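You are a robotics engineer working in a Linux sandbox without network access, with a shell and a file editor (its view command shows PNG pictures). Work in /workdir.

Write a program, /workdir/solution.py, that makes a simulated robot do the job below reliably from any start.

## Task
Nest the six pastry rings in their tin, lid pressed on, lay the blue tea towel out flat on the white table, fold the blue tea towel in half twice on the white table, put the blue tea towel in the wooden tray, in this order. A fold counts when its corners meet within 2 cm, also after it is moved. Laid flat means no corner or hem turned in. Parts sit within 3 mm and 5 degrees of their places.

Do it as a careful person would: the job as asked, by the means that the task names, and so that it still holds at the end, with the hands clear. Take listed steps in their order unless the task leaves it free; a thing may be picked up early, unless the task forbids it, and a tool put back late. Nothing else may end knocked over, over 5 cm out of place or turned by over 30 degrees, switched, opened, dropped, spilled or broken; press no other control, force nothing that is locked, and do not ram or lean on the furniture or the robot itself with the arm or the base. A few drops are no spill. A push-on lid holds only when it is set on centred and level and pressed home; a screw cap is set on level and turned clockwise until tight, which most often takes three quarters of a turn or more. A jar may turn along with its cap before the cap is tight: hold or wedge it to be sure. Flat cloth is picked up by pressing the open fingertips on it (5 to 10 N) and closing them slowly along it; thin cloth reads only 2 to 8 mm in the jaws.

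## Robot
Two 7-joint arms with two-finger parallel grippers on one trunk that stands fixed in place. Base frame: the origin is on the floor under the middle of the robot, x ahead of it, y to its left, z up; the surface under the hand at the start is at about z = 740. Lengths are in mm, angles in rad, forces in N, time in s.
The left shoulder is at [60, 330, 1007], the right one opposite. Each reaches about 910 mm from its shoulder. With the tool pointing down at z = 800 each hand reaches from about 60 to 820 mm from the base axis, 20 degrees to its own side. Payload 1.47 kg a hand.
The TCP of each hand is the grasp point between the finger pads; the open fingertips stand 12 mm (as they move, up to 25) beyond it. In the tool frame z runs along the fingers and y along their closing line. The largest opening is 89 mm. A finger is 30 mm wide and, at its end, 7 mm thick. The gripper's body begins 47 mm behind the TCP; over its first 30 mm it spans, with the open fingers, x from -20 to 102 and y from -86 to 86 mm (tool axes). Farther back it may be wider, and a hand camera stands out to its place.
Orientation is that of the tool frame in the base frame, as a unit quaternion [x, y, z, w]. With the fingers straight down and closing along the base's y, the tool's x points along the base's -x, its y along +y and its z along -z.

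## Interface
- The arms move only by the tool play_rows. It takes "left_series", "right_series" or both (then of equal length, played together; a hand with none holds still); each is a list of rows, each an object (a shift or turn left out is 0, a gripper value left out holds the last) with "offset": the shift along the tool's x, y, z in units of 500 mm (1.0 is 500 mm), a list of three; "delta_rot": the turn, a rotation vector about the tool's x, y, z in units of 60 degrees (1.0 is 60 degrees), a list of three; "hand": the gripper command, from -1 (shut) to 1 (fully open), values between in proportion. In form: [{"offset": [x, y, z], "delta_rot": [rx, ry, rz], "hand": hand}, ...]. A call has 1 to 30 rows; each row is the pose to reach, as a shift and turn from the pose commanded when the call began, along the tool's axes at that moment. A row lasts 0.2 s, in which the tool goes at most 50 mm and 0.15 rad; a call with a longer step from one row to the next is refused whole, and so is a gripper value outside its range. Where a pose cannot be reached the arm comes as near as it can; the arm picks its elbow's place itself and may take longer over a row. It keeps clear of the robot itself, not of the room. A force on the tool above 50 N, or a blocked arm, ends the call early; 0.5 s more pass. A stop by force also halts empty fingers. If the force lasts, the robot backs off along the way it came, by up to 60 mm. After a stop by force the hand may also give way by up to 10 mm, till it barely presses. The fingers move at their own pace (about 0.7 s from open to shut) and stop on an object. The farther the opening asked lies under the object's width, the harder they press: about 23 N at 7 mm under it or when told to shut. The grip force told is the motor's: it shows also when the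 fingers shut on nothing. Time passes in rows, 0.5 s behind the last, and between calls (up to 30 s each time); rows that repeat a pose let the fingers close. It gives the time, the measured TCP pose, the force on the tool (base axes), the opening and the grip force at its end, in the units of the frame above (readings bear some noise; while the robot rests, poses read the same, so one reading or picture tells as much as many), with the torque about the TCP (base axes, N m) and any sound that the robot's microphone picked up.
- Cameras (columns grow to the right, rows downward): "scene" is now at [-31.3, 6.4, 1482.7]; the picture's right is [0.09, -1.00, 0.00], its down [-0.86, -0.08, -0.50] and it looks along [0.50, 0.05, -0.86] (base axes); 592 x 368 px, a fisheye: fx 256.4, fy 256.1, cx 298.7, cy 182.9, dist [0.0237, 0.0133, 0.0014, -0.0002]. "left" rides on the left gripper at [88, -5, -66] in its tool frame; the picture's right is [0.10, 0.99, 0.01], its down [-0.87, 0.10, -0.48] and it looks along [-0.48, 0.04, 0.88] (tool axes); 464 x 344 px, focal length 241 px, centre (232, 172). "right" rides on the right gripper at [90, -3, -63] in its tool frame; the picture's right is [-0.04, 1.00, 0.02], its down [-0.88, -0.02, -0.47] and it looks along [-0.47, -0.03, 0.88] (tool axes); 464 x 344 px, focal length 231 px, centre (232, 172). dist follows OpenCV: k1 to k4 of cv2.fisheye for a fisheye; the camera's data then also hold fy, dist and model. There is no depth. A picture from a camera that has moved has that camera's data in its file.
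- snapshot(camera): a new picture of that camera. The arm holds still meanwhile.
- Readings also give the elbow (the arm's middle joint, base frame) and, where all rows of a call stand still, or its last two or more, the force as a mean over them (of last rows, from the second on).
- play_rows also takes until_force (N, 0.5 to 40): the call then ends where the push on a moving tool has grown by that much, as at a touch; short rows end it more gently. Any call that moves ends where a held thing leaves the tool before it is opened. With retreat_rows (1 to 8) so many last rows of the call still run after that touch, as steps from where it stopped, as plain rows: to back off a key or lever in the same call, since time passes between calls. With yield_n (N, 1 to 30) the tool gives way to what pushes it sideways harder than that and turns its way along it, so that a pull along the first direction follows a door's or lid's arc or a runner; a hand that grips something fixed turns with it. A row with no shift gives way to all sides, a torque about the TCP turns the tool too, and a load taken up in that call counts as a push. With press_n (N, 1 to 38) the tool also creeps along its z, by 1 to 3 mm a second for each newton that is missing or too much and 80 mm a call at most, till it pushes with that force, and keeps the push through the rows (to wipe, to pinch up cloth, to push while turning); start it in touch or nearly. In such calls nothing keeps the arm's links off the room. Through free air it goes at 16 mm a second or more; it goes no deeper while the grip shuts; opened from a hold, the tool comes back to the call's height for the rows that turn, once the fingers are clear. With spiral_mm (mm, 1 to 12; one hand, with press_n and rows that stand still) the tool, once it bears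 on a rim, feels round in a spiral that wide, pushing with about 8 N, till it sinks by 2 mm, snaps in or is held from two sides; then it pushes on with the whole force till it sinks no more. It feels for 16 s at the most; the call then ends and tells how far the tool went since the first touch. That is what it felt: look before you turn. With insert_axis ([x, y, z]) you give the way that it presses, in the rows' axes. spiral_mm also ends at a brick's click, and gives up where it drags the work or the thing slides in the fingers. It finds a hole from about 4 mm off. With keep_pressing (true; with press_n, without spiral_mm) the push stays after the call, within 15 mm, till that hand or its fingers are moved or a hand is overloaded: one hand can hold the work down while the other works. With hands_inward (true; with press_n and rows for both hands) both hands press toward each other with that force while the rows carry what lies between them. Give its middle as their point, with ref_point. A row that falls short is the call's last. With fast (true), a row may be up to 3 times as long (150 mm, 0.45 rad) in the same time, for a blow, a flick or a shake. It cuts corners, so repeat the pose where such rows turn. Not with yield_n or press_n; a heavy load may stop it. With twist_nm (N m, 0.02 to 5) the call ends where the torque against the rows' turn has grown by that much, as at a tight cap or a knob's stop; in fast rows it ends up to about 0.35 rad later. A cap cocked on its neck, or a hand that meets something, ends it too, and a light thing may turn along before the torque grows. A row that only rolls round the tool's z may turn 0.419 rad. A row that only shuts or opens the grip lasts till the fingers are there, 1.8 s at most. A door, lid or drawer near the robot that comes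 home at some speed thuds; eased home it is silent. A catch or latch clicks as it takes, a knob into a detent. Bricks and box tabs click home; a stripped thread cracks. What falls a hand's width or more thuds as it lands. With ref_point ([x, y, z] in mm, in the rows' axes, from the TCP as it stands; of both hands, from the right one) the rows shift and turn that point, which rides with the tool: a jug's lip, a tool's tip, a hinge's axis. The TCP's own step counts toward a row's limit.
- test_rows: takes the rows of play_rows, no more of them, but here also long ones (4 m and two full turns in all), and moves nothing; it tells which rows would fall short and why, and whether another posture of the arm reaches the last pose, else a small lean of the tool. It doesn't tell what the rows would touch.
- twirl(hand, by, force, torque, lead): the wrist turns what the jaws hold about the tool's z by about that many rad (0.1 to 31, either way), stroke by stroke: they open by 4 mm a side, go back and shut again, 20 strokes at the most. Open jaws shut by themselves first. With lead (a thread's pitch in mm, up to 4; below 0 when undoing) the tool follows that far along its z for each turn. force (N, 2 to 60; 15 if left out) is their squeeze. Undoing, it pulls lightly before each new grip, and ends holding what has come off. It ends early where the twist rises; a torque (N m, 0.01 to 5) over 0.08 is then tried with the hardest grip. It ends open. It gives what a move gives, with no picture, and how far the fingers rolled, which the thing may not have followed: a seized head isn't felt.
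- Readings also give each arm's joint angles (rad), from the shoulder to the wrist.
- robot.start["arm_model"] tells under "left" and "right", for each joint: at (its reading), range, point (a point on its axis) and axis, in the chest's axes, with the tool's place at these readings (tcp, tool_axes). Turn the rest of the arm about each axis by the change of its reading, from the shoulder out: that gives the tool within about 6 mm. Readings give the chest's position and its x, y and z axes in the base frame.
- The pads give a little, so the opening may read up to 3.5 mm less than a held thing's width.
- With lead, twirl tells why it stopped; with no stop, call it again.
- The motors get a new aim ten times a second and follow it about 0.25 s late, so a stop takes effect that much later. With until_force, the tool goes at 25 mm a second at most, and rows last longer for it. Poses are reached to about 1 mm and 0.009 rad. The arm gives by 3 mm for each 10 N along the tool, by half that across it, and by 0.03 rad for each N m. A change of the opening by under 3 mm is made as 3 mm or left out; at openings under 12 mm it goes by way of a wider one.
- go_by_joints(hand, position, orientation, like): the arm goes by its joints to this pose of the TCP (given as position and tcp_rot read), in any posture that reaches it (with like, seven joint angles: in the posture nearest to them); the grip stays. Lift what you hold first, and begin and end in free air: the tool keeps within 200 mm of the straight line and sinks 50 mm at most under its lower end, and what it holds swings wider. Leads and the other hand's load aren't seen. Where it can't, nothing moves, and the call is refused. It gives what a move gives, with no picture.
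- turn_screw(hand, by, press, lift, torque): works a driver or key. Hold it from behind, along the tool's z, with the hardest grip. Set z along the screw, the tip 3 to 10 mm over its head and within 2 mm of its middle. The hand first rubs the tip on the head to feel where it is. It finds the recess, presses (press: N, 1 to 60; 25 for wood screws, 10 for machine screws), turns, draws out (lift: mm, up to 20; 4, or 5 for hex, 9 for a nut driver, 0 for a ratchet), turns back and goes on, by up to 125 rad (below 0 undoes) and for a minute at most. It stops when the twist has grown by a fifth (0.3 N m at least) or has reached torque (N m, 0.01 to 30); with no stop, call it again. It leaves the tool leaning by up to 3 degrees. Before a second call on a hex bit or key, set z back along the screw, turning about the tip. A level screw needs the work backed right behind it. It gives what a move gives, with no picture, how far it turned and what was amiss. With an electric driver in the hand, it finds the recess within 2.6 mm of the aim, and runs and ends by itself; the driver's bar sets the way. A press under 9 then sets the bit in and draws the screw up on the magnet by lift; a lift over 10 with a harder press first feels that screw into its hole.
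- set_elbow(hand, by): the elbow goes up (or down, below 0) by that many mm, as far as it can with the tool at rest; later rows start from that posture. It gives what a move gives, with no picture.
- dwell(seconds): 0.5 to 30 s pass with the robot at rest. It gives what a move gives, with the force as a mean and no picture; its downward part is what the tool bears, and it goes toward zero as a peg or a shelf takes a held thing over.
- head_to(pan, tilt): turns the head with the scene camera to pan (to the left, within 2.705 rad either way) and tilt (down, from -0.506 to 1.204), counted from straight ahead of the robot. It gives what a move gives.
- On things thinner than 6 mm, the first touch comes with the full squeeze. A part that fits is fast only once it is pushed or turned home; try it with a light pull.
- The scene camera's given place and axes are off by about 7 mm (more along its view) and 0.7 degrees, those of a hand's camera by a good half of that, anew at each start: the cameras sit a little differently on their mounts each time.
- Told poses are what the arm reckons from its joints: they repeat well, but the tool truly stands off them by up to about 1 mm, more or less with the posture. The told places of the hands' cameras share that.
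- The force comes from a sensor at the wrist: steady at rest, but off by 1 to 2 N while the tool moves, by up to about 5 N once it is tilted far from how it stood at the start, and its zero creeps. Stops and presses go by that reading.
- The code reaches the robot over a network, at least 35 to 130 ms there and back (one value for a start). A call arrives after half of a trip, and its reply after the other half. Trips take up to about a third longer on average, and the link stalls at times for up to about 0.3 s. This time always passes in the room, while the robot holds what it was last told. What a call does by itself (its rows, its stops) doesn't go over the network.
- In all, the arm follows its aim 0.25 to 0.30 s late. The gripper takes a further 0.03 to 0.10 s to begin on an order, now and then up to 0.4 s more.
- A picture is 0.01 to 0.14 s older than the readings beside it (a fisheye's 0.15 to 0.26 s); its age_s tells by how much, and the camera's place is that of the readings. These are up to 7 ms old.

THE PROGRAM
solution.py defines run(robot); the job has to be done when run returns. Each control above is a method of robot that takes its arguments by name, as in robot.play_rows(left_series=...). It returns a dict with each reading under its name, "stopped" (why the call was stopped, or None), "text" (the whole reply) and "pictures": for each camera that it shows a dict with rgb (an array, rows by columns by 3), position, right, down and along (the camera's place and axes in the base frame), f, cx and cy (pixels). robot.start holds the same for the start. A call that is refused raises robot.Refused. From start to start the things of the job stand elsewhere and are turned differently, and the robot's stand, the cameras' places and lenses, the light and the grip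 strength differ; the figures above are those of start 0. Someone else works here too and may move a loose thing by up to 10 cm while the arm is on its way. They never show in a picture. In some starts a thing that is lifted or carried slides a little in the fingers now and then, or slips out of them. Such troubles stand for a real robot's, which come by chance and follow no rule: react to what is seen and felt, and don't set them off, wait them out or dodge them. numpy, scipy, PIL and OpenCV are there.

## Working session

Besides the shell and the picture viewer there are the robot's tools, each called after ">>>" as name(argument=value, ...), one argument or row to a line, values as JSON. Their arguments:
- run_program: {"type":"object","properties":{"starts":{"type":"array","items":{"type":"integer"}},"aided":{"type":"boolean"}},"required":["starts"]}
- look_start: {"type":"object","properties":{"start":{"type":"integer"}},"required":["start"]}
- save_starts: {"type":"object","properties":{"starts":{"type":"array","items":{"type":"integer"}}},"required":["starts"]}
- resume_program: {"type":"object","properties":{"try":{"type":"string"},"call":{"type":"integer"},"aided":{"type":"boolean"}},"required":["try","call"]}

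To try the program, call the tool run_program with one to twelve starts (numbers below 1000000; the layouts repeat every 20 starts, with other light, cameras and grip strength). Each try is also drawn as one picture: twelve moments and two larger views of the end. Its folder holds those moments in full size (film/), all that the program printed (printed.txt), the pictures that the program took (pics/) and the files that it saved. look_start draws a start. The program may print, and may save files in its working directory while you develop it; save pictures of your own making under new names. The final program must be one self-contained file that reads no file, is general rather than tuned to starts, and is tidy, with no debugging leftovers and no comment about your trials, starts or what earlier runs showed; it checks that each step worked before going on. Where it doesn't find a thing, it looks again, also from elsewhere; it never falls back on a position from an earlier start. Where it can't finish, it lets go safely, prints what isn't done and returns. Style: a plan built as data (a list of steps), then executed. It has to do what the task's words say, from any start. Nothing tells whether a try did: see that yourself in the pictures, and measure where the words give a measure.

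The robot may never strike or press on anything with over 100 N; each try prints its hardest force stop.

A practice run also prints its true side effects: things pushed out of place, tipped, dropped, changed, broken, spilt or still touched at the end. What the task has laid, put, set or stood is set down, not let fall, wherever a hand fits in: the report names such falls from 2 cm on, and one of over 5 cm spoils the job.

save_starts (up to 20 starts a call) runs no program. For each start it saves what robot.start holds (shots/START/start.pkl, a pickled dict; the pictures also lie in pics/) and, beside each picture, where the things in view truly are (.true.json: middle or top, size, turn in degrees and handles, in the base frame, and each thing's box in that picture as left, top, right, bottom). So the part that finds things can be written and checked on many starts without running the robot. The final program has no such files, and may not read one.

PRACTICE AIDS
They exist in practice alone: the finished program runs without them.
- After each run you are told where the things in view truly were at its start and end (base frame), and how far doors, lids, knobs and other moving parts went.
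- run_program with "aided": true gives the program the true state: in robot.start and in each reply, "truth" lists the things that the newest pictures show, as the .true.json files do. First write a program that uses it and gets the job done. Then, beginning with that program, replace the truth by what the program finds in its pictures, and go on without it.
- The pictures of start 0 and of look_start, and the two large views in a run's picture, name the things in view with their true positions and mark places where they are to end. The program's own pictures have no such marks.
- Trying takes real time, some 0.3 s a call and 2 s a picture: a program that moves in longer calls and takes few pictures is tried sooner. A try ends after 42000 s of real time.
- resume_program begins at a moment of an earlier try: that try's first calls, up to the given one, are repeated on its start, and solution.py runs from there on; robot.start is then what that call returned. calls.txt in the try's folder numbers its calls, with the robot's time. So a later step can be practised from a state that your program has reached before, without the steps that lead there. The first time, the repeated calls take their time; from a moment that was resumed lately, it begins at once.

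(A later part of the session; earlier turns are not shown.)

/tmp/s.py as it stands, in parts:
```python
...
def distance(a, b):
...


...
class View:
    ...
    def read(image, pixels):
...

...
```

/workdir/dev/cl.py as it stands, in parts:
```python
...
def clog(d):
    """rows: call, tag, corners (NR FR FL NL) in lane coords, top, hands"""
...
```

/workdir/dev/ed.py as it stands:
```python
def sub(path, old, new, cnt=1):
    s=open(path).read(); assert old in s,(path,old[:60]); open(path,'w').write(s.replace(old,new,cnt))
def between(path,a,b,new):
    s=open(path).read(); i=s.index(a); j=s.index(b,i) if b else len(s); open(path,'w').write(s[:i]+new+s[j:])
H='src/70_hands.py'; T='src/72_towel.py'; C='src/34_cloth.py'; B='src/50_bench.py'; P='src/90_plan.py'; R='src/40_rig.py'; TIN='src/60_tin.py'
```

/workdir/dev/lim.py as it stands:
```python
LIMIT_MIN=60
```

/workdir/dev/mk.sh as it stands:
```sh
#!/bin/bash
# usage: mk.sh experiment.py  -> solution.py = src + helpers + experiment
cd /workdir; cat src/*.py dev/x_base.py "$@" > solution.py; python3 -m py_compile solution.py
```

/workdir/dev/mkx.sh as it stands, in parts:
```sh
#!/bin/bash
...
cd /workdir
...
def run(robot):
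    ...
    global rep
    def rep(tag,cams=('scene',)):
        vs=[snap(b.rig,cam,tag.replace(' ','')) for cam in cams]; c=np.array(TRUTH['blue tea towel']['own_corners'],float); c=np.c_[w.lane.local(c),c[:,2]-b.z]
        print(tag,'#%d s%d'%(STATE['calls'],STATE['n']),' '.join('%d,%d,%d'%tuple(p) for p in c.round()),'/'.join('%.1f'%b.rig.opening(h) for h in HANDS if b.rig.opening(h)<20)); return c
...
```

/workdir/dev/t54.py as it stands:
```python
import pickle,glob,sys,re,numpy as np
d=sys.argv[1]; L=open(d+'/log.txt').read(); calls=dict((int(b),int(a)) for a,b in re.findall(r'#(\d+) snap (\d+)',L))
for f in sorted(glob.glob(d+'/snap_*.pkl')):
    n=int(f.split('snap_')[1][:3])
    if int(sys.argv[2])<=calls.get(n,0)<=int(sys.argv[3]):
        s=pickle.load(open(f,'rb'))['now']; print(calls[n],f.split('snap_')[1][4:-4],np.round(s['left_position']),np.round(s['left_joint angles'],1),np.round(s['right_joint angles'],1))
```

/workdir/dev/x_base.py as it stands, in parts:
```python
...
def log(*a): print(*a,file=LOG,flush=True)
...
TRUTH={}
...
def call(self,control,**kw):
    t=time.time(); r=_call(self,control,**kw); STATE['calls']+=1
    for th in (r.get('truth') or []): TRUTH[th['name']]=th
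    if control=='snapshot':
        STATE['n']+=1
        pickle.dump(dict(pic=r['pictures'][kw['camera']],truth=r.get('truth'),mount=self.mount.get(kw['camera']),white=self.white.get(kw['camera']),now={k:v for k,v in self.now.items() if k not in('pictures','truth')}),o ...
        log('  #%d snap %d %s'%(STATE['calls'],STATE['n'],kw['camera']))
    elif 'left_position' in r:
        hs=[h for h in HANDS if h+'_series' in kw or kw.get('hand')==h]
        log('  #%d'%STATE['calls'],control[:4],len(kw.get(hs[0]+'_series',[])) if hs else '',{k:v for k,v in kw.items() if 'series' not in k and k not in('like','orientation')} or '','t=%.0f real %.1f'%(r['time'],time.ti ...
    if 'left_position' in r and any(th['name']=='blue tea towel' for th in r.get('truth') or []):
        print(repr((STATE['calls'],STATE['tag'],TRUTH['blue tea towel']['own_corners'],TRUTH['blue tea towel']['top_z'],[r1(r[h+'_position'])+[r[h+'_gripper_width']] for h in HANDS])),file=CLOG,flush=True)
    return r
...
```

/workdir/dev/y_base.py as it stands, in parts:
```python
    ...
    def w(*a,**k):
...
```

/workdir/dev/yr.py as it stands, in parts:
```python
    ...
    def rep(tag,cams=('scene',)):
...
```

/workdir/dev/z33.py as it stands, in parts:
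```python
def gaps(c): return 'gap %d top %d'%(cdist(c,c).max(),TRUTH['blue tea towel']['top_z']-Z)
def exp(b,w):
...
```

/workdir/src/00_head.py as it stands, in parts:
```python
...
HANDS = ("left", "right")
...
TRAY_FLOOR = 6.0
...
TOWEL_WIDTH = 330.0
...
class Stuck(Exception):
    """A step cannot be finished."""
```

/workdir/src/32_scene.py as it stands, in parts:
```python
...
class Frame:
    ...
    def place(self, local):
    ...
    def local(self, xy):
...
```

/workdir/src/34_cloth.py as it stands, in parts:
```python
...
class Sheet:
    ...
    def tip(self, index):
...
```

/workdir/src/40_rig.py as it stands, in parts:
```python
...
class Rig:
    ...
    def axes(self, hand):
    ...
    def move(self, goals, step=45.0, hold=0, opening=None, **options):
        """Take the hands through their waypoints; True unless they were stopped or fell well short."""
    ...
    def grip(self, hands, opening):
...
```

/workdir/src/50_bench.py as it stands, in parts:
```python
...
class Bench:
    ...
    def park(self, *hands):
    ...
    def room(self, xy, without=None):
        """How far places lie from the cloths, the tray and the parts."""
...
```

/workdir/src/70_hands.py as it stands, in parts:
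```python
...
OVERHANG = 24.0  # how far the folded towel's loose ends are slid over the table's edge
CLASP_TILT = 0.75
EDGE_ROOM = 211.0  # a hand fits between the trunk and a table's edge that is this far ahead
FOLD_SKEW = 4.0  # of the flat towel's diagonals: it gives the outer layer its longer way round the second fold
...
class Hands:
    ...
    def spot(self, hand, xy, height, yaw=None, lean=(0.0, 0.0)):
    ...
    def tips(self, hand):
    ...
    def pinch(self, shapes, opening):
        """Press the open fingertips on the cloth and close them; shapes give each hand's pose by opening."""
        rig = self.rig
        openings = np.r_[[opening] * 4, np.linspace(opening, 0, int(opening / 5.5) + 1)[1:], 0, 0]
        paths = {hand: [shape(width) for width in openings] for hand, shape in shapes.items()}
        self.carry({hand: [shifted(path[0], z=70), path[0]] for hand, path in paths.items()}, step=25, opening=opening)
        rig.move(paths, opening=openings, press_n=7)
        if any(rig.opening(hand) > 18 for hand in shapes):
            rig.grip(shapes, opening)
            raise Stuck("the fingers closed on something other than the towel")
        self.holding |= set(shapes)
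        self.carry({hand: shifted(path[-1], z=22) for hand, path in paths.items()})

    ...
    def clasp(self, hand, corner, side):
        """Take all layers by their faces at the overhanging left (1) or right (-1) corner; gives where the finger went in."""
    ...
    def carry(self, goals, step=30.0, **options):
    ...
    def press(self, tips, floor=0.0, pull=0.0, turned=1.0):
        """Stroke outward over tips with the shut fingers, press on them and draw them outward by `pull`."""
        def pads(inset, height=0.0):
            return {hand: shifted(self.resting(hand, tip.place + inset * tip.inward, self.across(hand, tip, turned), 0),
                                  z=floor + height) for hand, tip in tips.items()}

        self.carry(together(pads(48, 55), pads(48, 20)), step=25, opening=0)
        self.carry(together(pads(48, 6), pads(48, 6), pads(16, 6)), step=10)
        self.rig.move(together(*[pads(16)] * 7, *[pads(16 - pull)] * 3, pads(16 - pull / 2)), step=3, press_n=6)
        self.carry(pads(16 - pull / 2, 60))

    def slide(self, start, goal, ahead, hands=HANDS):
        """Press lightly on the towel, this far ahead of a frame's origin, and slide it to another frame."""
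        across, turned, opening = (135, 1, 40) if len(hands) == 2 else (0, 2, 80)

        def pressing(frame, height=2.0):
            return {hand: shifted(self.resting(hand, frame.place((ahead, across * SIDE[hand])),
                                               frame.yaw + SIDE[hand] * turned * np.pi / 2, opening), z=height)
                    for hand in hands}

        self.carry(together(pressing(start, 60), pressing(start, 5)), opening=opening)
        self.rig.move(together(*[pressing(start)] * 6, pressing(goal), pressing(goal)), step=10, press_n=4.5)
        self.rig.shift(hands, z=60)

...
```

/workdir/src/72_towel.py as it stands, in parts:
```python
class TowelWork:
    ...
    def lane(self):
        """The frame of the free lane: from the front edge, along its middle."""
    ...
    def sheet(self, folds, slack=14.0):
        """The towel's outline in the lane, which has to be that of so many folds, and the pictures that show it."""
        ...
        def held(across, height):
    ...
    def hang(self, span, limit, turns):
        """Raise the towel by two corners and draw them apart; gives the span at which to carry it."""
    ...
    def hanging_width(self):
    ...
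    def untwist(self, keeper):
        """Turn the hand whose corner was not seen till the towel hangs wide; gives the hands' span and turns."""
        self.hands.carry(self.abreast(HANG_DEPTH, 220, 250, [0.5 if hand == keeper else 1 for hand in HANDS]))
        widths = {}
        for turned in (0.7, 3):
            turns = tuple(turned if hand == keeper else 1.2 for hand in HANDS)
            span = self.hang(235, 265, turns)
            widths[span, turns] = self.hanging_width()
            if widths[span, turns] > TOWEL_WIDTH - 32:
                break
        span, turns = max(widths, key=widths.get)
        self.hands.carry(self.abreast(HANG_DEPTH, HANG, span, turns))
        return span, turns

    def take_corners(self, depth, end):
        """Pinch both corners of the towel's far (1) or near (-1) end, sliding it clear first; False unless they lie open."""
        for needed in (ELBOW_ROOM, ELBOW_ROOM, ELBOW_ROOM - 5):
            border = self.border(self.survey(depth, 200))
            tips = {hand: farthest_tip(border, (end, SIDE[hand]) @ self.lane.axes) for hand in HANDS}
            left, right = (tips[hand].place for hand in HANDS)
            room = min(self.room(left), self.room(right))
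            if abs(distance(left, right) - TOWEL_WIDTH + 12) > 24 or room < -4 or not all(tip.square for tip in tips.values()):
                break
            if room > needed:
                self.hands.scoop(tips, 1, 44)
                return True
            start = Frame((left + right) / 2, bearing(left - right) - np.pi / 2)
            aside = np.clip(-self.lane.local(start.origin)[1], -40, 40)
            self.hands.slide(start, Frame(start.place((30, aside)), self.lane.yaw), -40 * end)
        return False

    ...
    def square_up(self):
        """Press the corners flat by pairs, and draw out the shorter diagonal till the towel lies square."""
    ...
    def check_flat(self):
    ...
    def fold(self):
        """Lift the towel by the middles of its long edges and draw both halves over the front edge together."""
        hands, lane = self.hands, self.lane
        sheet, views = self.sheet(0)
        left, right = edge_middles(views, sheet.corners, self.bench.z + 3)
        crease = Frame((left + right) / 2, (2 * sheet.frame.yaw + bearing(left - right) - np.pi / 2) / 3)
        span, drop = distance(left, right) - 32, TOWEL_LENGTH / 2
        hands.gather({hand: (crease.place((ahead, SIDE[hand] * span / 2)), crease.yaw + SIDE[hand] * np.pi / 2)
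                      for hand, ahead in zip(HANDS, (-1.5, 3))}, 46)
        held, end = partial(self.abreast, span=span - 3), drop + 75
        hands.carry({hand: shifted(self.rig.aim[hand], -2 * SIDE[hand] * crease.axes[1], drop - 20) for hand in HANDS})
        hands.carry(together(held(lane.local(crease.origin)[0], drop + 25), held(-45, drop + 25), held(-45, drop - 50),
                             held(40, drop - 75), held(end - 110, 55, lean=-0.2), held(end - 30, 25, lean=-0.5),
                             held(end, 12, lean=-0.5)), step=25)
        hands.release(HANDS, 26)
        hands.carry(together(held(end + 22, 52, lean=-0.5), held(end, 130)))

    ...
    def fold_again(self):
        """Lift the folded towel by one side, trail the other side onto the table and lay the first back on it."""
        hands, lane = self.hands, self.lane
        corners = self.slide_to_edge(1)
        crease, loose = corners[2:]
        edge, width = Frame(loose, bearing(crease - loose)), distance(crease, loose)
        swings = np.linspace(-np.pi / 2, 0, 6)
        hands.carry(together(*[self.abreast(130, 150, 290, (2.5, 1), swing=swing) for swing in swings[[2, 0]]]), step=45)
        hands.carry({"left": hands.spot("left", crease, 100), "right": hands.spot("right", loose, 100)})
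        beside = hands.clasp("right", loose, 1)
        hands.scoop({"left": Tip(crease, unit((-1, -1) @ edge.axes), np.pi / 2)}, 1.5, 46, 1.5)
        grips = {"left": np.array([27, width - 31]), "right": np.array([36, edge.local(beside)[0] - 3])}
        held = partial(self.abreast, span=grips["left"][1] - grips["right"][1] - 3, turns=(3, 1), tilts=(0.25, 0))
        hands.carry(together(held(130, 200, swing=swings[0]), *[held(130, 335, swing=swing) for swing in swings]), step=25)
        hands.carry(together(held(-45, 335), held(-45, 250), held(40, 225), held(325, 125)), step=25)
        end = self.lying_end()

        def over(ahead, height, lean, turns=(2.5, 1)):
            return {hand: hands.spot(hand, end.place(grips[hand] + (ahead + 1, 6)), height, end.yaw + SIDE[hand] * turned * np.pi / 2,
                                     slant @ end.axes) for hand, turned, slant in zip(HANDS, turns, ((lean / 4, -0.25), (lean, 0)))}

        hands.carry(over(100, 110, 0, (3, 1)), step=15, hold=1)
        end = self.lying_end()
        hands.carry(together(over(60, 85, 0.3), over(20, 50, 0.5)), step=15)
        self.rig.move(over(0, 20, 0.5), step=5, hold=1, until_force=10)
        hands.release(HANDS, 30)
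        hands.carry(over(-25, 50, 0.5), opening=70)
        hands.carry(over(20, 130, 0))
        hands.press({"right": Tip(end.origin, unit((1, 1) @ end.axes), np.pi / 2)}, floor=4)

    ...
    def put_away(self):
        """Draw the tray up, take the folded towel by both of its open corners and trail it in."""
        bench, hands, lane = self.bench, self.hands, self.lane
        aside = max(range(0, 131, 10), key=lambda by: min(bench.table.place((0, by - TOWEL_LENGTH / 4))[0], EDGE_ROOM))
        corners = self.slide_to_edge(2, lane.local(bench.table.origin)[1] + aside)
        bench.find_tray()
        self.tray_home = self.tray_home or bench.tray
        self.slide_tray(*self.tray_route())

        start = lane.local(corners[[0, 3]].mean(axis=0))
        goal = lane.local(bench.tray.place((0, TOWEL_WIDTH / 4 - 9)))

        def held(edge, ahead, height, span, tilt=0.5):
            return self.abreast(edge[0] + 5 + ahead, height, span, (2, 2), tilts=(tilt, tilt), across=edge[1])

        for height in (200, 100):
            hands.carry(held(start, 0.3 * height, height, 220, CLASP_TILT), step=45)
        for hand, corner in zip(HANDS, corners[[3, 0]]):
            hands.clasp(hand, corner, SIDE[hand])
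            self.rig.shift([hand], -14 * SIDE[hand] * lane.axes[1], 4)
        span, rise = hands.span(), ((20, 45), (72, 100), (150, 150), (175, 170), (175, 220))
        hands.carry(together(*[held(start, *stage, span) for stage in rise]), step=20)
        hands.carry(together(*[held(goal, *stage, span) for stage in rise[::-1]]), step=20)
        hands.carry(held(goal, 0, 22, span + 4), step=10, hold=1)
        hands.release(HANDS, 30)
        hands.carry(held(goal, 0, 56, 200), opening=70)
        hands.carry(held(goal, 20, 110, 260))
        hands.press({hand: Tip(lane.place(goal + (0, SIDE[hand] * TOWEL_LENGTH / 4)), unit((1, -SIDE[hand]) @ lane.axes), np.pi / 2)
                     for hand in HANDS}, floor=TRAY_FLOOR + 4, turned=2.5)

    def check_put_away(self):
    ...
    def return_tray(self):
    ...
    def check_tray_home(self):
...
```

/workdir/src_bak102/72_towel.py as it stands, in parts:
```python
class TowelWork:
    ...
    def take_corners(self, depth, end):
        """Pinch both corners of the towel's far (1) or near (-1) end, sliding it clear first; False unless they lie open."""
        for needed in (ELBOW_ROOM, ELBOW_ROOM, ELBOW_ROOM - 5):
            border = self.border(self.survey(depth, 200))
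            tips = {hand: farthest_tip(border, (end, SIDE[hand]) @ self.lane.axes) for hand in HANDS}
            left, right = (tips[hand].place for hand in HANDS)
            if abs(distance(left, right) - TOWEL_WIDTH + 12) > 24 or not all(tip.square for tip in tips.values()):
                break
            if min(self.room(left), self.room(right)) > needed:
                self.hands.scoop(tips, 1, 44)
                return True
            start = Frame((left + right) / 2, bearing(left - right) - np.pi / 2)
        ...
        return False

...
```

View /tmp/a.png

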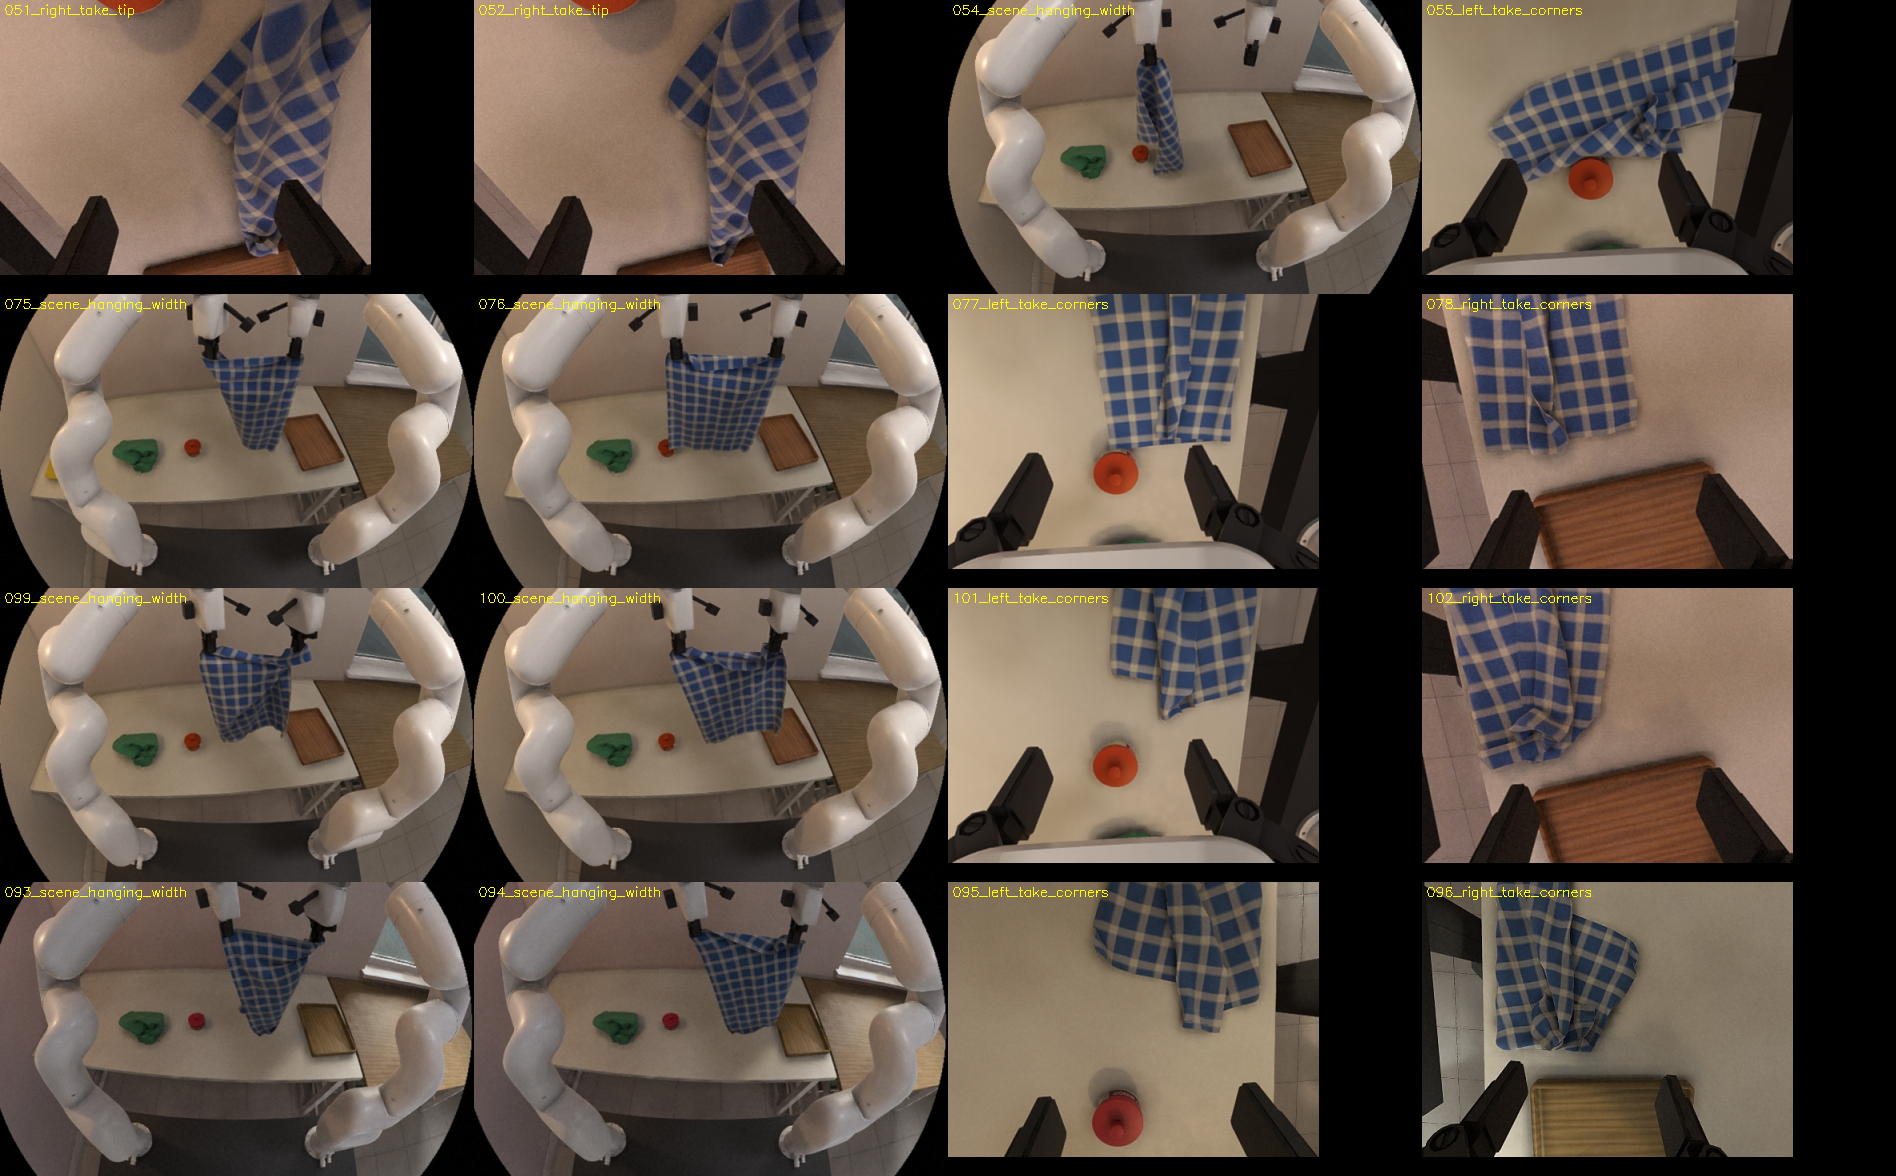

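```bash
cd /workdir && python3 dev/rl.py 108_131 192 208 | cut -c1-150; python3 - <<'E'
import re,glob,collections
C=collections.Counter()
for d in glob.glob('/workdir/runs/10[028]_*/log.txt'):
    for l in open(d):
        m=re.match(r'< (scoop|gather) \(\., \{(.*)-> None \((.*), (.*)\)',l)
        if m:
            for h,v in zip(('left','right'),m.groups()[2:]):
                if h in m.group(2): C[round(float(v)*2)/2]+=1
print(sorted(C.items()))
E
```

```text
#192 play 13 r[536,41,885] f[0,0,0] o88.7  
  ! clearance 2 slack 86
#194 play 6 r[553,49,762] f[0,0,0] o51.5  
  ! clearance 11 slack 71
#195 play 15 r[579,48,761] f[-3,0,7] o0.0  
  ! clearance 1 slack 70
#196 play 1 r[579,46,778] f[-1,0,0] o0.0  
  ! clearance 3 slack 71
#197 play 1 r[579,46,778] f[0,0,-1] o52.1  
  ! clearance -1 slack 81
#198 play 4 r[536,41,885] f[0,0,0] o88.7  
  ! clearance 6 slack 95
#200 play 6 r[552,53,762] f[0,0,-1] o52.1  
#201 play 15 r[564,54,762] f[0,-1,0] o16.7  LEFT
#202 play 3 r[572,53,782] f[0,0,-2] o16.7  
< scoop (., {right:Tip([534.4, 51.9] to1 a1.56)}, 1, 52, 3.50) -> None (2.50, 16.70)
< take_tip (., right, Tip([536.5, 48.3] to-4 a1.58), 1) -> None TOWEL [[665, -33, 738], [606, -241, 778], [584
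< take_next_corner (., right) -> True TOWEL [[665, -33, 738], [606, -241, 778], [584, 49, 767], [621, 181, 861
< take_short_edge (., [549.9, -92.5]) -> left TOWEL [[665, -33, 738], [606, -241, 778], [584, 49, 767], [621, 
  ! clearance -24 slack 118
#203 play 18 l[464,66,980] f[1,0,0] o2.5 r[483,-182,980] f[0,0,0] o16.7  
#204 play 9 l[466,59,1244] f[1,0,-2] o2.5 r[482,-174,1244] f[0,0,-1] o16.7  
#205 play 6 l[465,75,1245] f[1,0,-1] o2.5 r[483,-190,1244] f[0,0,0] o16.7  
< stretch (., 265) -> 265.04 (2.50, 16.70)
< hang (., 235, 265, (0.70, 1.20)) -> 265.04 TOWEL [[467, 58, 805], [488, 110, 745], [512, 25, 959], [466, 78,
< hanging_width (.) -> 112.12 TOWEL [[467, 53, 805], [488, 110, 744], [512, 40, 960], [466, 78, 1222]] open 0.
  ! clearance 13 slack 1
#207 play 30 l[466,59,1245] f[1,0,-1] o2.5 r[482,-175,1244] f[0,0,0] o16.7  
#208 play 1 l[464,60,1244] f[1,0,-1] o2.5 r[482,-174,1244] f[0,0,0] o16.7  
[(1.0, 1), (1.5, 7), (2.0, 107), (2.5, 210), (3.0, 87), (3.5, 27), (4.0, 11), (4.5, 5), (5.0, 11), (5.5, 8), (6.0, 1), (6.5, 5), (7.0, 3), (7.5, 2), (8.0, 1), (9.5, 1), (10.0, 2), (10.5, 2), (11.0, 3), (11.5, 1), (12.0, 1), (12.5, 2), (16.5, 1)]
```

```bash
cd /workdir && python3 dev/rl.py 108_140 205 223 | cut -c1-170; grep -A4 "^  #271 " runs/108_start141/log.txt | cut -c1-400 | head -3; python3 dev/t54.py runs/108_start141 262 280
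```

```text
  ! clearance -34 slack -3
#206 play 6 l[603,-159,796] f[0,0,0] o52.0 !left row 5: the arm would meet the other arm; short by 9.0 mm and 0.0 rad elbow[250.0, 112.0, 1076.9] 
  ! clearance -29 slack 0
#207 play 2 l[603,-158,795] f[0,0,0] o52.0 !left row 1: the arm would meet the other arm; short by 17.0 mm and 0.0 rad elbow[250.9, 112.0, 1076.0] 
#208 set_ 0 l[603,-158,796] f[0,0,0] o52.0  
#209 set_ 0 r[727,-208,885] f[0,0,0] o2.9  
  ! clearance -29 slack 0
#210 play 2 l[603,-158,796] f[0,0,0] o52.0 !left row 1: the arm would meet the other arm; short by 16.0 mm and 0.0 rad elbow[256.9, 119.0, 1080.0] 
  ! clearance -30 slack -1
#211 play 1 l[603,-158,796] f[0,0,0] o52.0  
  ! clearance -29 slack 2
#212 play 4 l[585,-149,884] f[-1,0,0] o88.8  
  ! clearance -33 slack -0
#214 play 6 l[601,-160,763] f[0,0,0] o52.0  
  ! clearance -23 slack 2
#215 play 15 l[621,-159,761] f[-2,-2,6] o2.9  
  ! clearance -5 slack 21
#216 play 1 l[623,-156,777] f[0,0,1] o2.9  
#217 set_ 0 l[622,-157,776] f[0,0,0] o2.9  
< scoop (., {left:Tip([583.8, -163.2] to7 a1.61)}, 1, 52, 3.50) -> None (2.90, 2.90)
< take_tip (., left, Tip([586.6, -157.5] to6 a1.64), 1) -> None TOWEL [[659, 202, 742], [615, 119, 735], [679,
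< take_next_corner (., left) -> True TOWEL [[659, 202, 742], [615, 119, 735], [679, -212, 801], [630, -149, 75
< take_short_edge (., [634.0, -68.2]) -> right TOWEL [[659, 202, 742], [615, 119, 735], [679, -212, 801], [630
  ! clearance -17 slack 33
#218 play 13 l[515,107,981] f[1,-25,0] o2.9 r[541,-107,981] f[-1,25,0] o2.9  
  ! clearance 23 slack 4
#219 play 9 l[520,108,1240] f[1,-28,0] o2.9 r[542,-111,1241] f[-1,28,-1] o2.4  
#220 play 8 l[518,106,1240] f[1,-7,0] o2.9 r[540,-107,1243] f[0,6,0] o2.4  
#221 play 9 l[518,106,1240] f[0,-3,0] o2.9 r[539,-104,1243] f[0,4,0] o2.4  
#222 play 10 l[519,107,1240] f[0,-3,0] o2.9 r[539,-104,1243] f[0,3,-1] o2.4  
#223 play 10 l[519,107,1240] f[0,-3,0] o2.9 r[539,-103,1244] f[0,3,0] o2.4  
  #271 play 12 {'press_n': 6} t=479 real 3.6 ol passed its limit at 66 N (the readings are from after the stop); th   ('l', [701.5, 91.2, 766.9], [0.6, -1.0, 1.1], 0.0) ('r', [233.6, -180.0, 767.0], [-0.2, 0.1, 1.4], 0.0)
  #272 play 3  t=480 real 2.7    ('l', [698.7, 91.3, 827.5], [0.5, -0.7, -0.5], 0.0) ('r', [230.5, -181.5, 828.5], [0.7, 0.0, -0.3], 0.0)
< press (., {left:Tip([711.6, 101.1] to-140 a1.57), right:Tip([219.1, -192.1] to42 a1.57)}) -> None (0.00, 0.00)
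262 right_sheet [ 490.  100. 1025.] [ 0.2 -0.1  0.1  2.   0.4  1.1 -1.4] [ 0.5 -0.2 -0.2  2.2  0.3  1.1 -1.4]
267 left_sheet [ 491.  100. 1024.] [ 0.3 -0.   0.1  2.   0.4  1.1 -1.4] [ 0.6 -0.2 -0.3  2.2  0.3  1.1 -1.4]
268 right_sheet [ 491.  100. 1024.] [ 0.3 -0.   0.1  2.   0.4  1.1 -1.4] [ 0.6 -0.2 -0.3  2.2  0.3  1.1 -1.4]
278 left_sheet [ 490.  102. 1025.] [ 0.4 -0.1 -0.   2.   0.4  1.1 -1.4] [ 0.3 -0.2 -0.   2.2  0.4  1.1 -1.4]
279 right_sheet [ 490.  102. 1025.] [ 0.4 -0.1 -0.   2.   0.4  1.1 -1.4] [ 0.3 -0.2 -0.   2.2  0.4  1.1 -1.4]
```

```bash
cd /workdir && for s in 134 135 136; do for n in $(grep "^  #.*left the tool\|^  #.*thing left" runs/108_start$s/log.txt | grep -v press_n | sed 's/ *#\([0-9]*\).*/\1/'); do echo "== $s"; python3 dev/rl.py 108_$s $((n-2)) $n | grep -v "clearance" | cut -c1-150; done; done; ls runs/108_start130/snap_*{take_corners,after_lay,sheet}* runs/108_start131/snap_1[23]* | sed 's/runs.108_start//; s/snap_//; s/.pkl//' | tr '\n' ' '
```

```text
== 134
#255 play 15 l[572,-251,774] f[-2,2,5] o1.6  
#256 play 1 l[568,-250,796] f[0,1,0] o1.6  
< scoop (., {left:Tip([527.9, -250.0] to-6 a1.69)}, 1, 52, 0.00) -> None (1.60, 5.90)
< take_tip (., left, Tip([529.4, -247.0] to-7 a1.62), 1) -> None TOWEL [[692, -353, 883], [573, -252, 774], [6
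< take_next_corner (., left) -> True TOWEL [[692, -353, 883], [573, -252, 774], [640, 65, 771], [659, -189, 74
#257 play 9 l[482,-38,879] f[0,1,1] o0.0  LEFT
STUCK stopped in row 9 (left hand): the held thing left the tool; the commanded pose is now the measured one
== 134
#520 play 15 l[561,-256,774] f[-2,1,5] o3.2  
#521 play 1 l[561,-254,798] f[0,1,2] o3.2  
< scoop (., {left:Tip([518.0, -255.5] to-3 a2.24)}, 1, 52, 0.00) -> None (3.20, 3.20)
< take_tip (., left, Tip([517.8, -257.6] to-2 a2.25), 1) -> None TOWEL [[630, 14, 793], [561, -41, 746], [653,
< take_next_corner (., left) -> True TOWEL [[630, 14, 793], [561, -41, 746], [653, -391, 871], [564, -255, 778
#522 play 9 l[499,-83,861] f[0,0,1] o0.0  LEFT
STUCK stopped in row 8 (left hand): the held thing left the tool; the commanded pose is now the measured one
== 134
#567 play 1 r[645,-273,812] f[1,0,0] o50.5  
#568 play 4 r[642,-272,949] f[1,0,0] o50.0  
< lay_down (., right) -> None TOWEL [[404, -285, 759], [543, -196, 752], [485, -39, 857], [503, -265, 752]] op
#569 play 30 l[460,-104,1172] f[1,1,1] o0.0 r[470,-439,1007] f[1,0,1] o50.5  LEFT
STUCK stopped in row 30 (left hand): the held thing left the tool; the commanded pose is now the measured one
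== 135
#192 play 6 l[410,128,1253] f[0,0,0] o3.1 r[433,-136,1252] f[0,1,0] o1.2  
< stretch (., 265) -> 265.08 (3.10, 1.20)
< hang (., 235, 265, (1.20, 0.70)) -> 265.08 TOWEL [[410, 218, 805], [438, -107, 770], [423, -131, 1215], [409
< hanging_width (.) -> 288.24 TOWEL [[414, 217, 804], [437, -107, 770], [423, -131, 1215], [409, 129, 1229]] o
#194 play 30 l[411,126,1253] f[0,0,0] o3.1 r[433,-133,1252] f[0,0,0] o0.0  LEFT
STUCK stopped in row 6 (right hand): the held thing left the tool; the commanded pose is now the measured one
== 136
#149 play 5 l[333,230,785] f[1,0,0] o35.2  
#150 play 1 l[333,230,785] f[1,0,0] o21.5  
#151 play 3 l[333,230,830] f[0,0,0] o13.2  LEFT
STUCK a part was not in the grip
STEP press the lid on call 151 min 5
== 136
#208 play 15 r[508,22,767] f[-1,1,6] o2.5  
#209 play 1 r[506,16,783] f[0,0,0] o2.5  
< scoop (., {right:Tip([463.1, 30.0] to-14 a1.57)}, 1, 52, 0.00) -> None (3.20, 2.50)
< take_tip (., right, Tip([468.4, 26.6] to-14 a1.62), 1) -> None TOWEL [[607, 133, 858], [505, 12, 759], [552,
< take_next_corner (., right) -> True TOWEL [[607, 133, 858], [505, 12, 759], [552, -320, 746], [530, -175, 74
#210 play 8 r[450,-176,874] f[0,0,1] o2.5  LEFT
STUCK stopped in row 8 (left hand): the held thing left the tool; the commanded pose is now the measured one
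130/066_left_take_corners 130/067_right_take_corners 130/068_left_after_lay_flat 130/069_right_after_lay_flat 130/070_left_sheet 130/071_right_sheet 130/072_left_sheet 130/073_right_sheet 130/075_left_take_corners 130/076_right_take_corners 130/087_left_take_corners 130/088_right_take_corners 130/089_left_take_corners 130/090_right_take_corners 130/091_left_after_lay_flat 130/092_right_after_lay_flat 130/093_left_sheet 130/094_right_sheet 130/095_left_sheet 130/096_right_sheet 130/097_left_sheet 130/098_right_sheet 130/100_left_take_corners 130/101_right_take_corners 130/102_left_after_lay_flat 130/103_right_after_lay_flat 130/104_left_sheet 130/105_right_sheet 130/106_left_sheet 130/107_right_sheet 130/108_left_sheet 130/109_right_sheet 130/110_left_sheet 130/111_right_sheet 130/112_left_sheet 130/113_right_sheet 130/114_left_sheet 130/115_right_sheet 130/116_left_sheet 130/117_right_sheet 130/118_left_sheet 130/119_right_sheet 130/124_left_sheet 130/125_right_sheet 130/126_left_sheet 130/127_right_sheet 130/128_left_sheet 130/129_right_sheet 130/130_left_sheet 130/131_right_sheet 131/120_left_take_lowest_corner 131/121_left_take_tip 131/122_scene_lay_loose_corners 131/123_right_take_next_corner 131/124_right_take_tip 131/125_scene_hanging_width 131/126_scene_hanging_width 131/127_left_take_corners 131/128_right_take_corners 131/129_left_after_lay_flat 131/130_right_after_lay_flat 131/131_left_sheet 131/132_right_sheet 131/133_left_sheet 131/134_right_sheet 
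```

```bash
cd /workdir && a=runs/108_start130/snap_; b=runs/108_start131/snap_; python3 dev/pm.py /tmp/a.png 0.85 4 ${a}066* ${a}067* ${a}070* ${a}069* ${a}089* ${a}090* ${a}091* ${a}092* ${b}127* ${b}128* ${b}129* ${b}131*; python3 dev/cl.py 108_130:280:296
```

```text
108_130
280 open_ou (123,167|8) (121,-106|18) (201,-204|3) (222,114|1) 
285 scoop (123,167|8) (121,-106|18) (210,-202|3) (223,113|1) 
286 scoop (126,166|8) (125,-108|18) (207,-190|2) (216,108|0) 
287 scoop (126,166|8) (125,-108|18) (204,-188|18) (218,101|2) 
288 hang (153,147|82) (196,-155|123) (194,-108|473) (188,145|466) 
289 stretch (183,145|83) (192,-157|122) (199,-122|481) (196,152|469) 
290 stretch (180,147|86) (190,-155|123) (200,-124|480) (198,152|471) 
291 stretch (180,144|82) (191,-158|123) (199,-121|482) (198,149|469) 
292 lay_fla (-2,147|8) (59,-141|3) (390,-121|75) (372,152|62) 
293 lay_fla (119,-157|1) (508,-140|19) (488,153|1) (70,135|9) 
294 lay_fla (119,-157|1) (504,-147|13) (520,150|1) (70,135|9) 
295 lay_fla (119,-157|1) (506,-146|6) (521,150|1) (70,135|9) 
```

View /tmp/a.png

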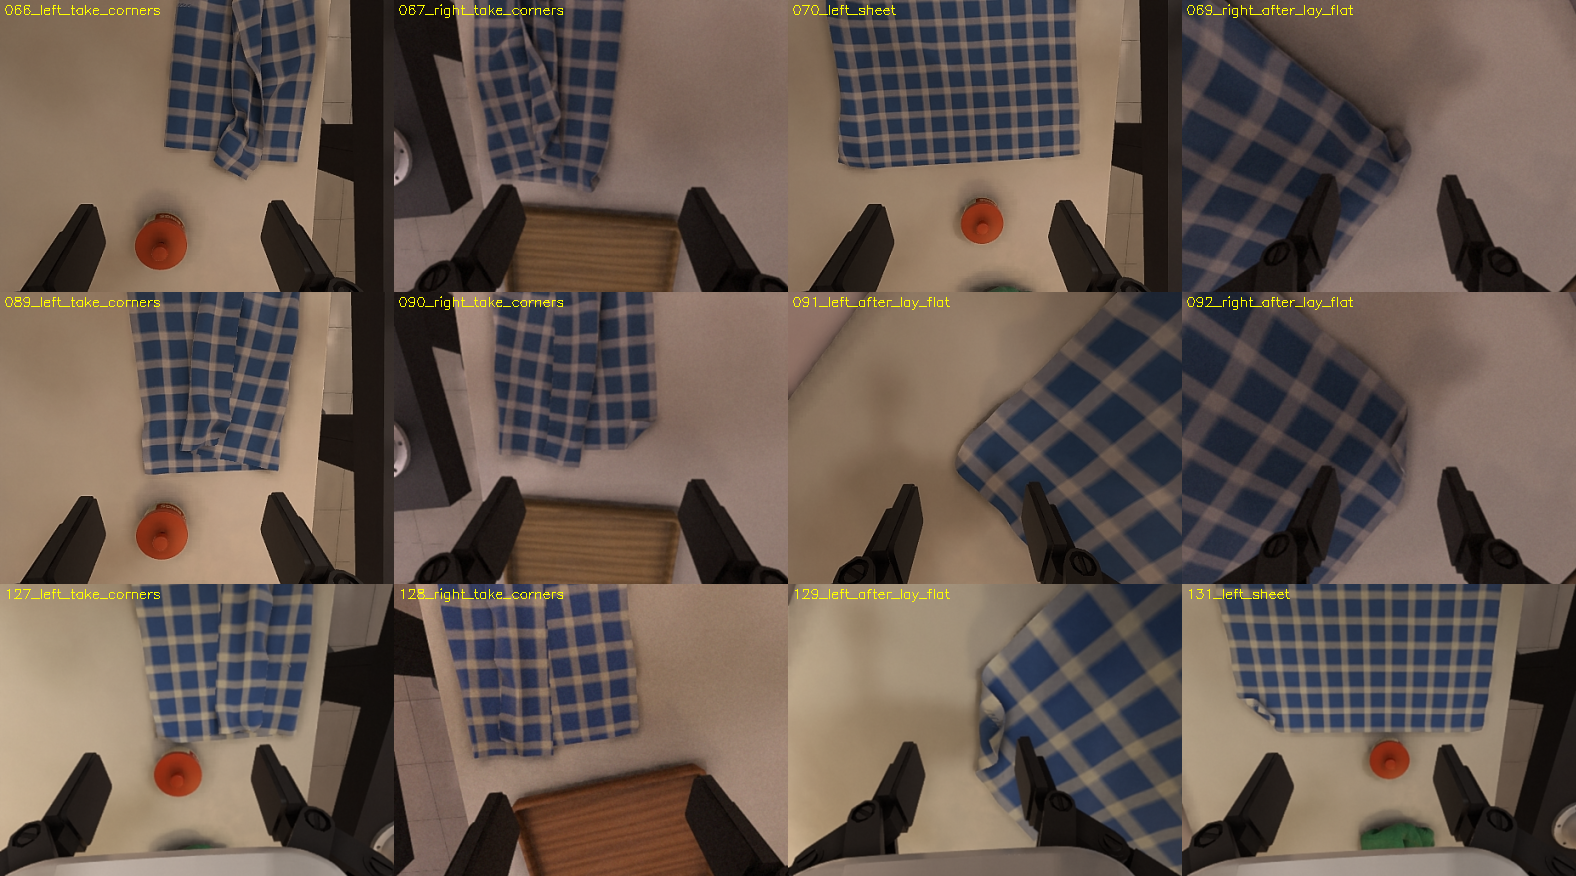

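```bash
cd /workdir && cp -r src src_bak108 && python3 - <<'E'
exec(open('dev/ed.py').read())
sub(H,"        rig.move(paths, opening=openings, press_n=7)\n","        if not rig.move(paths, opening=openings, press_n=7):\n            rig.grip(shapes, 0)\n")
sub(T,"""            room = min(self.room(left), self.room(right))
            if abs(distance(left, right) - TOWEL_WIDTH + 12) > 24 or room < -4 or not all(tip.square for tip in tips.values()):
                break
            if room > needed:
""","""            if abs(distance(left, right) - TOWEL_WIDTH + 12) > 24 or not all(tip.square for tip in tips.values()):
                break
            if min(self.room(left), self.room(right)) > needed:
""")
sub(T,"""            aside = np.clip(-self.lane.local(start.origin)[1], -40, 40)
""","""            if min(self.room(start.place((-40 * end, side * SLIDE_SPAN / 2))) for side in (1, -1)) < 20:
                break
            aside = np.clip(-self.lane.local(start.origin)[1], -40, 40)
""")
sub(H,"(135, 1, 40) if len(hands) == 2","(SLIDE_SPAN / 2, 1, 40) if len(hands) == 2")
sub(H,"CLASP_TILT = 0.75\n","SLIDE_SPAN = 270.0\nCLASP_TILT = 0.75\n")
sub(T,"""        widths = {}
        for turned in (0.7, 3):""","""        widths, span = {}, 265
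        for turned in (0.7, 3):""")
sub(T,"span = self.hang(235, 265, turns)","span = self.hang(span - 30, 265, turns)")
sub(T,"""            widths[span, turns] = self.hanging_width()
""","""            if span < 225:
                raise Stuck("the hands do not have the towel by its corners")
            widths[span, turns] = self.hanging_width()
""")
sub(T,"held, end = partial(self.abreast, span=span - 3), drop + 75","held, end = partial(self.abreast, span=span - 3), drop + 5")
sub(T,"""        beside = hands.clasp("right", loose, 1)
""","""        beside = hands.clasp("right", loose, 1)
        hands.carry({"right": hands.spot("right", beside - 48 * lane.axes[1], 20, lean=-0.35 * lane.axes[1])})
""")
sub('dev/x_base.py',"(r['stopped'] or '')[-110:-40]","(r['stopped'] or '')[:105]+(' J%s %s'%(r['left_joint angles'],r['right_joint angles']) if 'its limit' in (r['stopped'] or '') else '')")
E
grep -h "^< fold (" runs/108_*/log.txt | wc -l; python3 - <<'E'
exec(open('/workdir/dev/cl.py').read())
import glob
for d in sorted(glob.glob('runs/108_*')):
    R=clog(d); F=[r for r in R if r[1]=='fold']
    if F: print(d[-3:],*map(f,F[-1][2]))
E
grep -n "STEP fold the towel in half call\|< draw_back" -B1 runs/108_start141/log.txt | cut -c1-80
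```

```text
10
130 (94,-161|3) (93,-165|1) (92,167|1) (94,168|8)
132 (92,-171|14) (94,-163|10) (96,167|0) (95,158|3)
133 (92,-170|2) (94,-171|2) (92,160|0) (93,164|7)
135 (93,-165|2) (94,-172|1) (89,162|1) (90,167|7)
136 (92,-167|5) (92,-170|4) (94,163|10) (93,166|13)
137 (90,-167|2) (92,-170|1) (92,163|7) (93,166|9)
138 (90,-166|5) (92,-170|5) (90,163|8) (94,164|13)
140 (94,-169|3) (94,-169|1) (92,161|1) (94,165|19)
141 (93,-172|11) (92,-167|1) (92,165|1) (91,158|6)
148 (91,-166|2) (94,-170|1) (89,162|6) (91,165|7)
436-< slide (., Frame([485.6, -42.9] -3.3), Frame([461.6, -41.5] -3.3), -197.00)
437:< draw_back (.) -> None TOWEL [[705, 85, 742], [681, -219, 749], [219, -196,
--
465-< check_flat (.) -> None TOWEL [[711, 100, 742], [681, -221, 749], [220, -19
466:STEP fold the towel in half call 282 min 21
```

```bash
cd /workdir && python3 - <<'E'
exec(open('dev/ed.py').read())
sub(T,"span=span - 3), drop + 5","span=span - 3), drop - 14")
sub(T,"""held(40, drop - 75), held(end - 110, 55, lean=-0.2), held(end - 30, 25, lean=-0.5),
                             held(end, 12, lean=-0.5)), step=25)""","""held(40, drop - 75), held(115, 120), held(end - 55, 55, lean=-0.2),
                             held(end - 28, 25, lean=-0.5), held(end, 12, lean=-0.5)), step=25)""")
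E
cat > dev/z36.py <<'E'
def gaps(c): return 'gap %d top %d'%(cdist(c,c).max(),TRUTH['blue tea towel']['top_z']-Z)
def exp(b,w):
    global Z; Z=b.z
    w.square_up(); rep('squared'); w.check_flat()
    w.fold(); rep('fold',('left','right')); w.sheet(1)
    w.fold_again(); print(gaps(rep('fold2',('right',)))); w.sheet(2)
    w.put_away(); w.check_put_away(); print(gaps(rep('put',('right',))))
    w.return_tray(); w.check_tray_home(); b.park(*HANDS)
E
bash dev/mkx.sh runs/108_start141 dev/z36.py
```

```text
(no output)
```

>>> resume_program(
  try="108_start141",
  call=266,
  aided=true,
)

```text
start 141: the program ran to its end; ended at 796 s after 167 calls; force stops 1, the hardest at 62 N; side effects: none; picture: runs/109_start141/film.png
truly, at the start (base frame, mm): smallest pastry ring middle [216.0, -105.0, 756.0], turned 157.0 degrees; very small pastry ring middle [342.0, 108.0, 756.0], turned 133.0 degrees; small pastry ring middle [484.0, 111.0, 756.0], turned -119.0 degrees; medium pastry ring middle [306.0, -34.0, 756.0], turned 166.0 degrees; large pastry ring middle [354.0, 206.0, 756.0], turned -99.0 degrees; largest pastry ring middle [328.0, -202.0, 756.0], turned -94.0 degrees; tin lid middle [383.0, 297.0, 755.0], turned -33.0 degrees; blue tea towel middle [469.0, -25.0, 765.0], its own corners [[562.0, 70.0, 742.0], [576.0, -19.0, 742.0], [366.0, -115.0, 742.0], [527.0, 20.0, 784.0]], 18% lying open; white table top [580.0, 320.0, 741.0], turned -94.0 degrees; linen tray top [425.0, -375.0, 747.0], turned -96.0 degrees; ring tin middle [486.0, 218.0, 760.0], turned -150.0 degrees; wooden tray middle [425.0, -375.0, 756.0], turned -96.0 degrees; green t-shirt middle [484.0, 508.0, 769.0], its own corners (two of the hem, then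 the upper outer ends) [[531.0, 447.0, 742.0], [446.0, 490.0, 742.0], [551.0, 562.0, 742.0], [532.0, 521.0, 777.0]], the middle of its top edge [522.0, 530.0, 770.0], 22% lying open
truly, at the end (base frame, mm): tin lid middle [489.0, 218.0, 785.0], turned -32.0 degrees; blue tea towel middle [440.0, -349.0, 753.0], its own corners [[335.0, -264.0, 750.0], [333.0, -272.0, 749.0], [333.0, -274.0, 748.0], [337.0, -267.0, 755.0]], 25% lying open; white table top [580.0, 320.0, 741.0], turned -94.0 degrees; linen tray top [430.0, -368.0, 747.0], turned -95.0 degrees; green t-shirt middle [484.0, 508.0, 769.0], its own corners (two of the hem, then the upper outer ends) [[531.0, 447.0, 742.0], [446.0, 490.0, 742.0], [551.0, 562.0, 742.0], [532.0, 521.0, 777.0]], the middle of its top edge [522.0, 530.0, 770.0], 22% lying open; wooden tray middle [430.0, -368.0, 756.0], turned -95.0 degrees
squared #16 s6 490,150,1 483,-175,6 22,-182,3 20,147,5 
fold #32 s12 3,165,1 2,-167,1 4,-170,6 3,160,6 
fold2 #77 s23 68,-136,5 75,-137,4 75,-140,1 72,-131,12 0.0
gap 14 top 23
put #147 s37 206,-120,9 214,-120,8 215,-120,7 209,-118,15 
gap 10 top 33
```

```bash
cd /workdir; grep -B3 -A2 "its limit" runs/109_start141/log.txt | cut -c1-420; python3 dev/rl.py reach runs/109_* | cut -c1-210
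```

```text
< sheet (., 0, 16) -> (Sheet([[219, -191], [683, -220], [712, 101], [240, 136]] blunt[5, 13, 17, 7] sides[464, 322, 473, 329] flaw17.0), (., .)) TOWEL [[705, 85, 742], [681, -219, 749], [219, -196, 744], [242, 131, 746]] open 0.99
  #5 play 14  t=477 real 3.0    ('l', [674.0, 70.2, 787.6], [0.5, -1.0, -0.5], 0.0) ('r', [255.5, -160.1, 788.5], [0.1, -0.7, -0.1], 0.0)
  #6 play 7  t=479 real 3.8    ('l', [698.7, 90.3, 774.2], [0.6, -1.3, -0.2], 0.0) ('r', [231.7, -180.9, 774.4], [0.7, -0.3, -0.6], 0.0)
  #7 play 12 {'press_n': 6} t=480 real 2.9 stopped in row 4 (right hand): the force on the tool passed its limit at 62 N (the readings are from afte J[0.387, 0.99, -0.049, 1.124, 0.056, 1.028, -0.538] [0.731, -0.344, -0.023, 3.093, -0.016, 0.391, -1.569]   ('l', [699.4, 89.6, 766.9], [0.7, -1.0, 1.1], 0.0) ('r', [233.2, -179.5, 767.1], [0.4, -0.5, 1.4], 0.0)
  #8 play 3  t=482 real 2.4    ('l', [699.9, 91.7, 828.4], [0.5, -1.0, 0.2], 0.0) ('r', [231.3, -181.5, 828.4], [0.3, -0.1, -0.7], 0.0)
< press (., {left:Tip([712.1, 101.6] to-140 a1.57), right:Tip([219.4, -191.9] to41 a1.57)}) -> None (0.00, 0.00)
```

```bash
cd /workdir && cat > dev/t55.py <<'E'
import re,sys,numpy as np
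from scipy.spatial.distance import cdist
Q=[np.array(re.findall(r'\((-?\d+),(-?\d+)\|(-?\d+)\)',l.split('| f2')[1]),float) for l in sys.stdin if '| f2' in l]
Q=[q for q in Q if np.linalg.norm(q[2]-q[3])<18]
for dy in (0,-2,-4,-6):
    print(dy,*['%s'%sorted([int(cdist(q+s,q+s).max()) for q in Q]) for dx in (0,2,4) for s in [np.array([[0,0,0]]*2+[[dx,dy,0]]*2)]])
E
(python3 dev/t37.py runs/108_*; echo "| f2 (75,-137|4) (75,-140|1) (72,-131|12) (68,-136|5)") | python3 dev/t55.py | sed 's/, /,/g'
```

```text
0 [12,13,14,14,15,16,19,20] [12,13,14,14,15,15,19,19] [12,12,14,14,16,16,19,19]
-2 [11,13,13,13,14,15,18,19] [10,13,13,13,14,15,17,18] [10,12,13,13,14,16,17,19]
-4 [10,12,13,13,14,14,17,19] [9,12,13,13,13,15,16,19] [9,12,12,13,13,16,17,20]
-6 [9,11,13,13,15,15,16,19] [8,11,13,13,13,15,16,20] [9,11,13,13,13,15,17,20]
```

```bash
cd /workdir && python3 - <<'E'
exec(open('dev/ed.py').read())
sub(T,"(ahead + 1, 6)","(ahead + 3, 2.5)")
sub(H,"pads(48, 6), pads(48, 6), pads(16, 6)), step=10)","pads(48, 6), pads(48, 6), pads(16, 6), pads(16, 3), pads(16, 0.5)), step=10)")
sub(T,"np.pi / 2)}, floor=4)","np.pi / 2)}, floor=5)")
sub(T,"floor=TRAY_FLOOR + 4, turned=2.5","floor=TRAY_FLOOR + 5, turned=2.5")
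E
sed -i 's/LIMIT_MIN=.*/LIMIT_MIN=80/' dev/lim.py; bash dev/mk.sh dev/y_base.py dev/lim.py dev/y6.py
```

```text
(no output)
```

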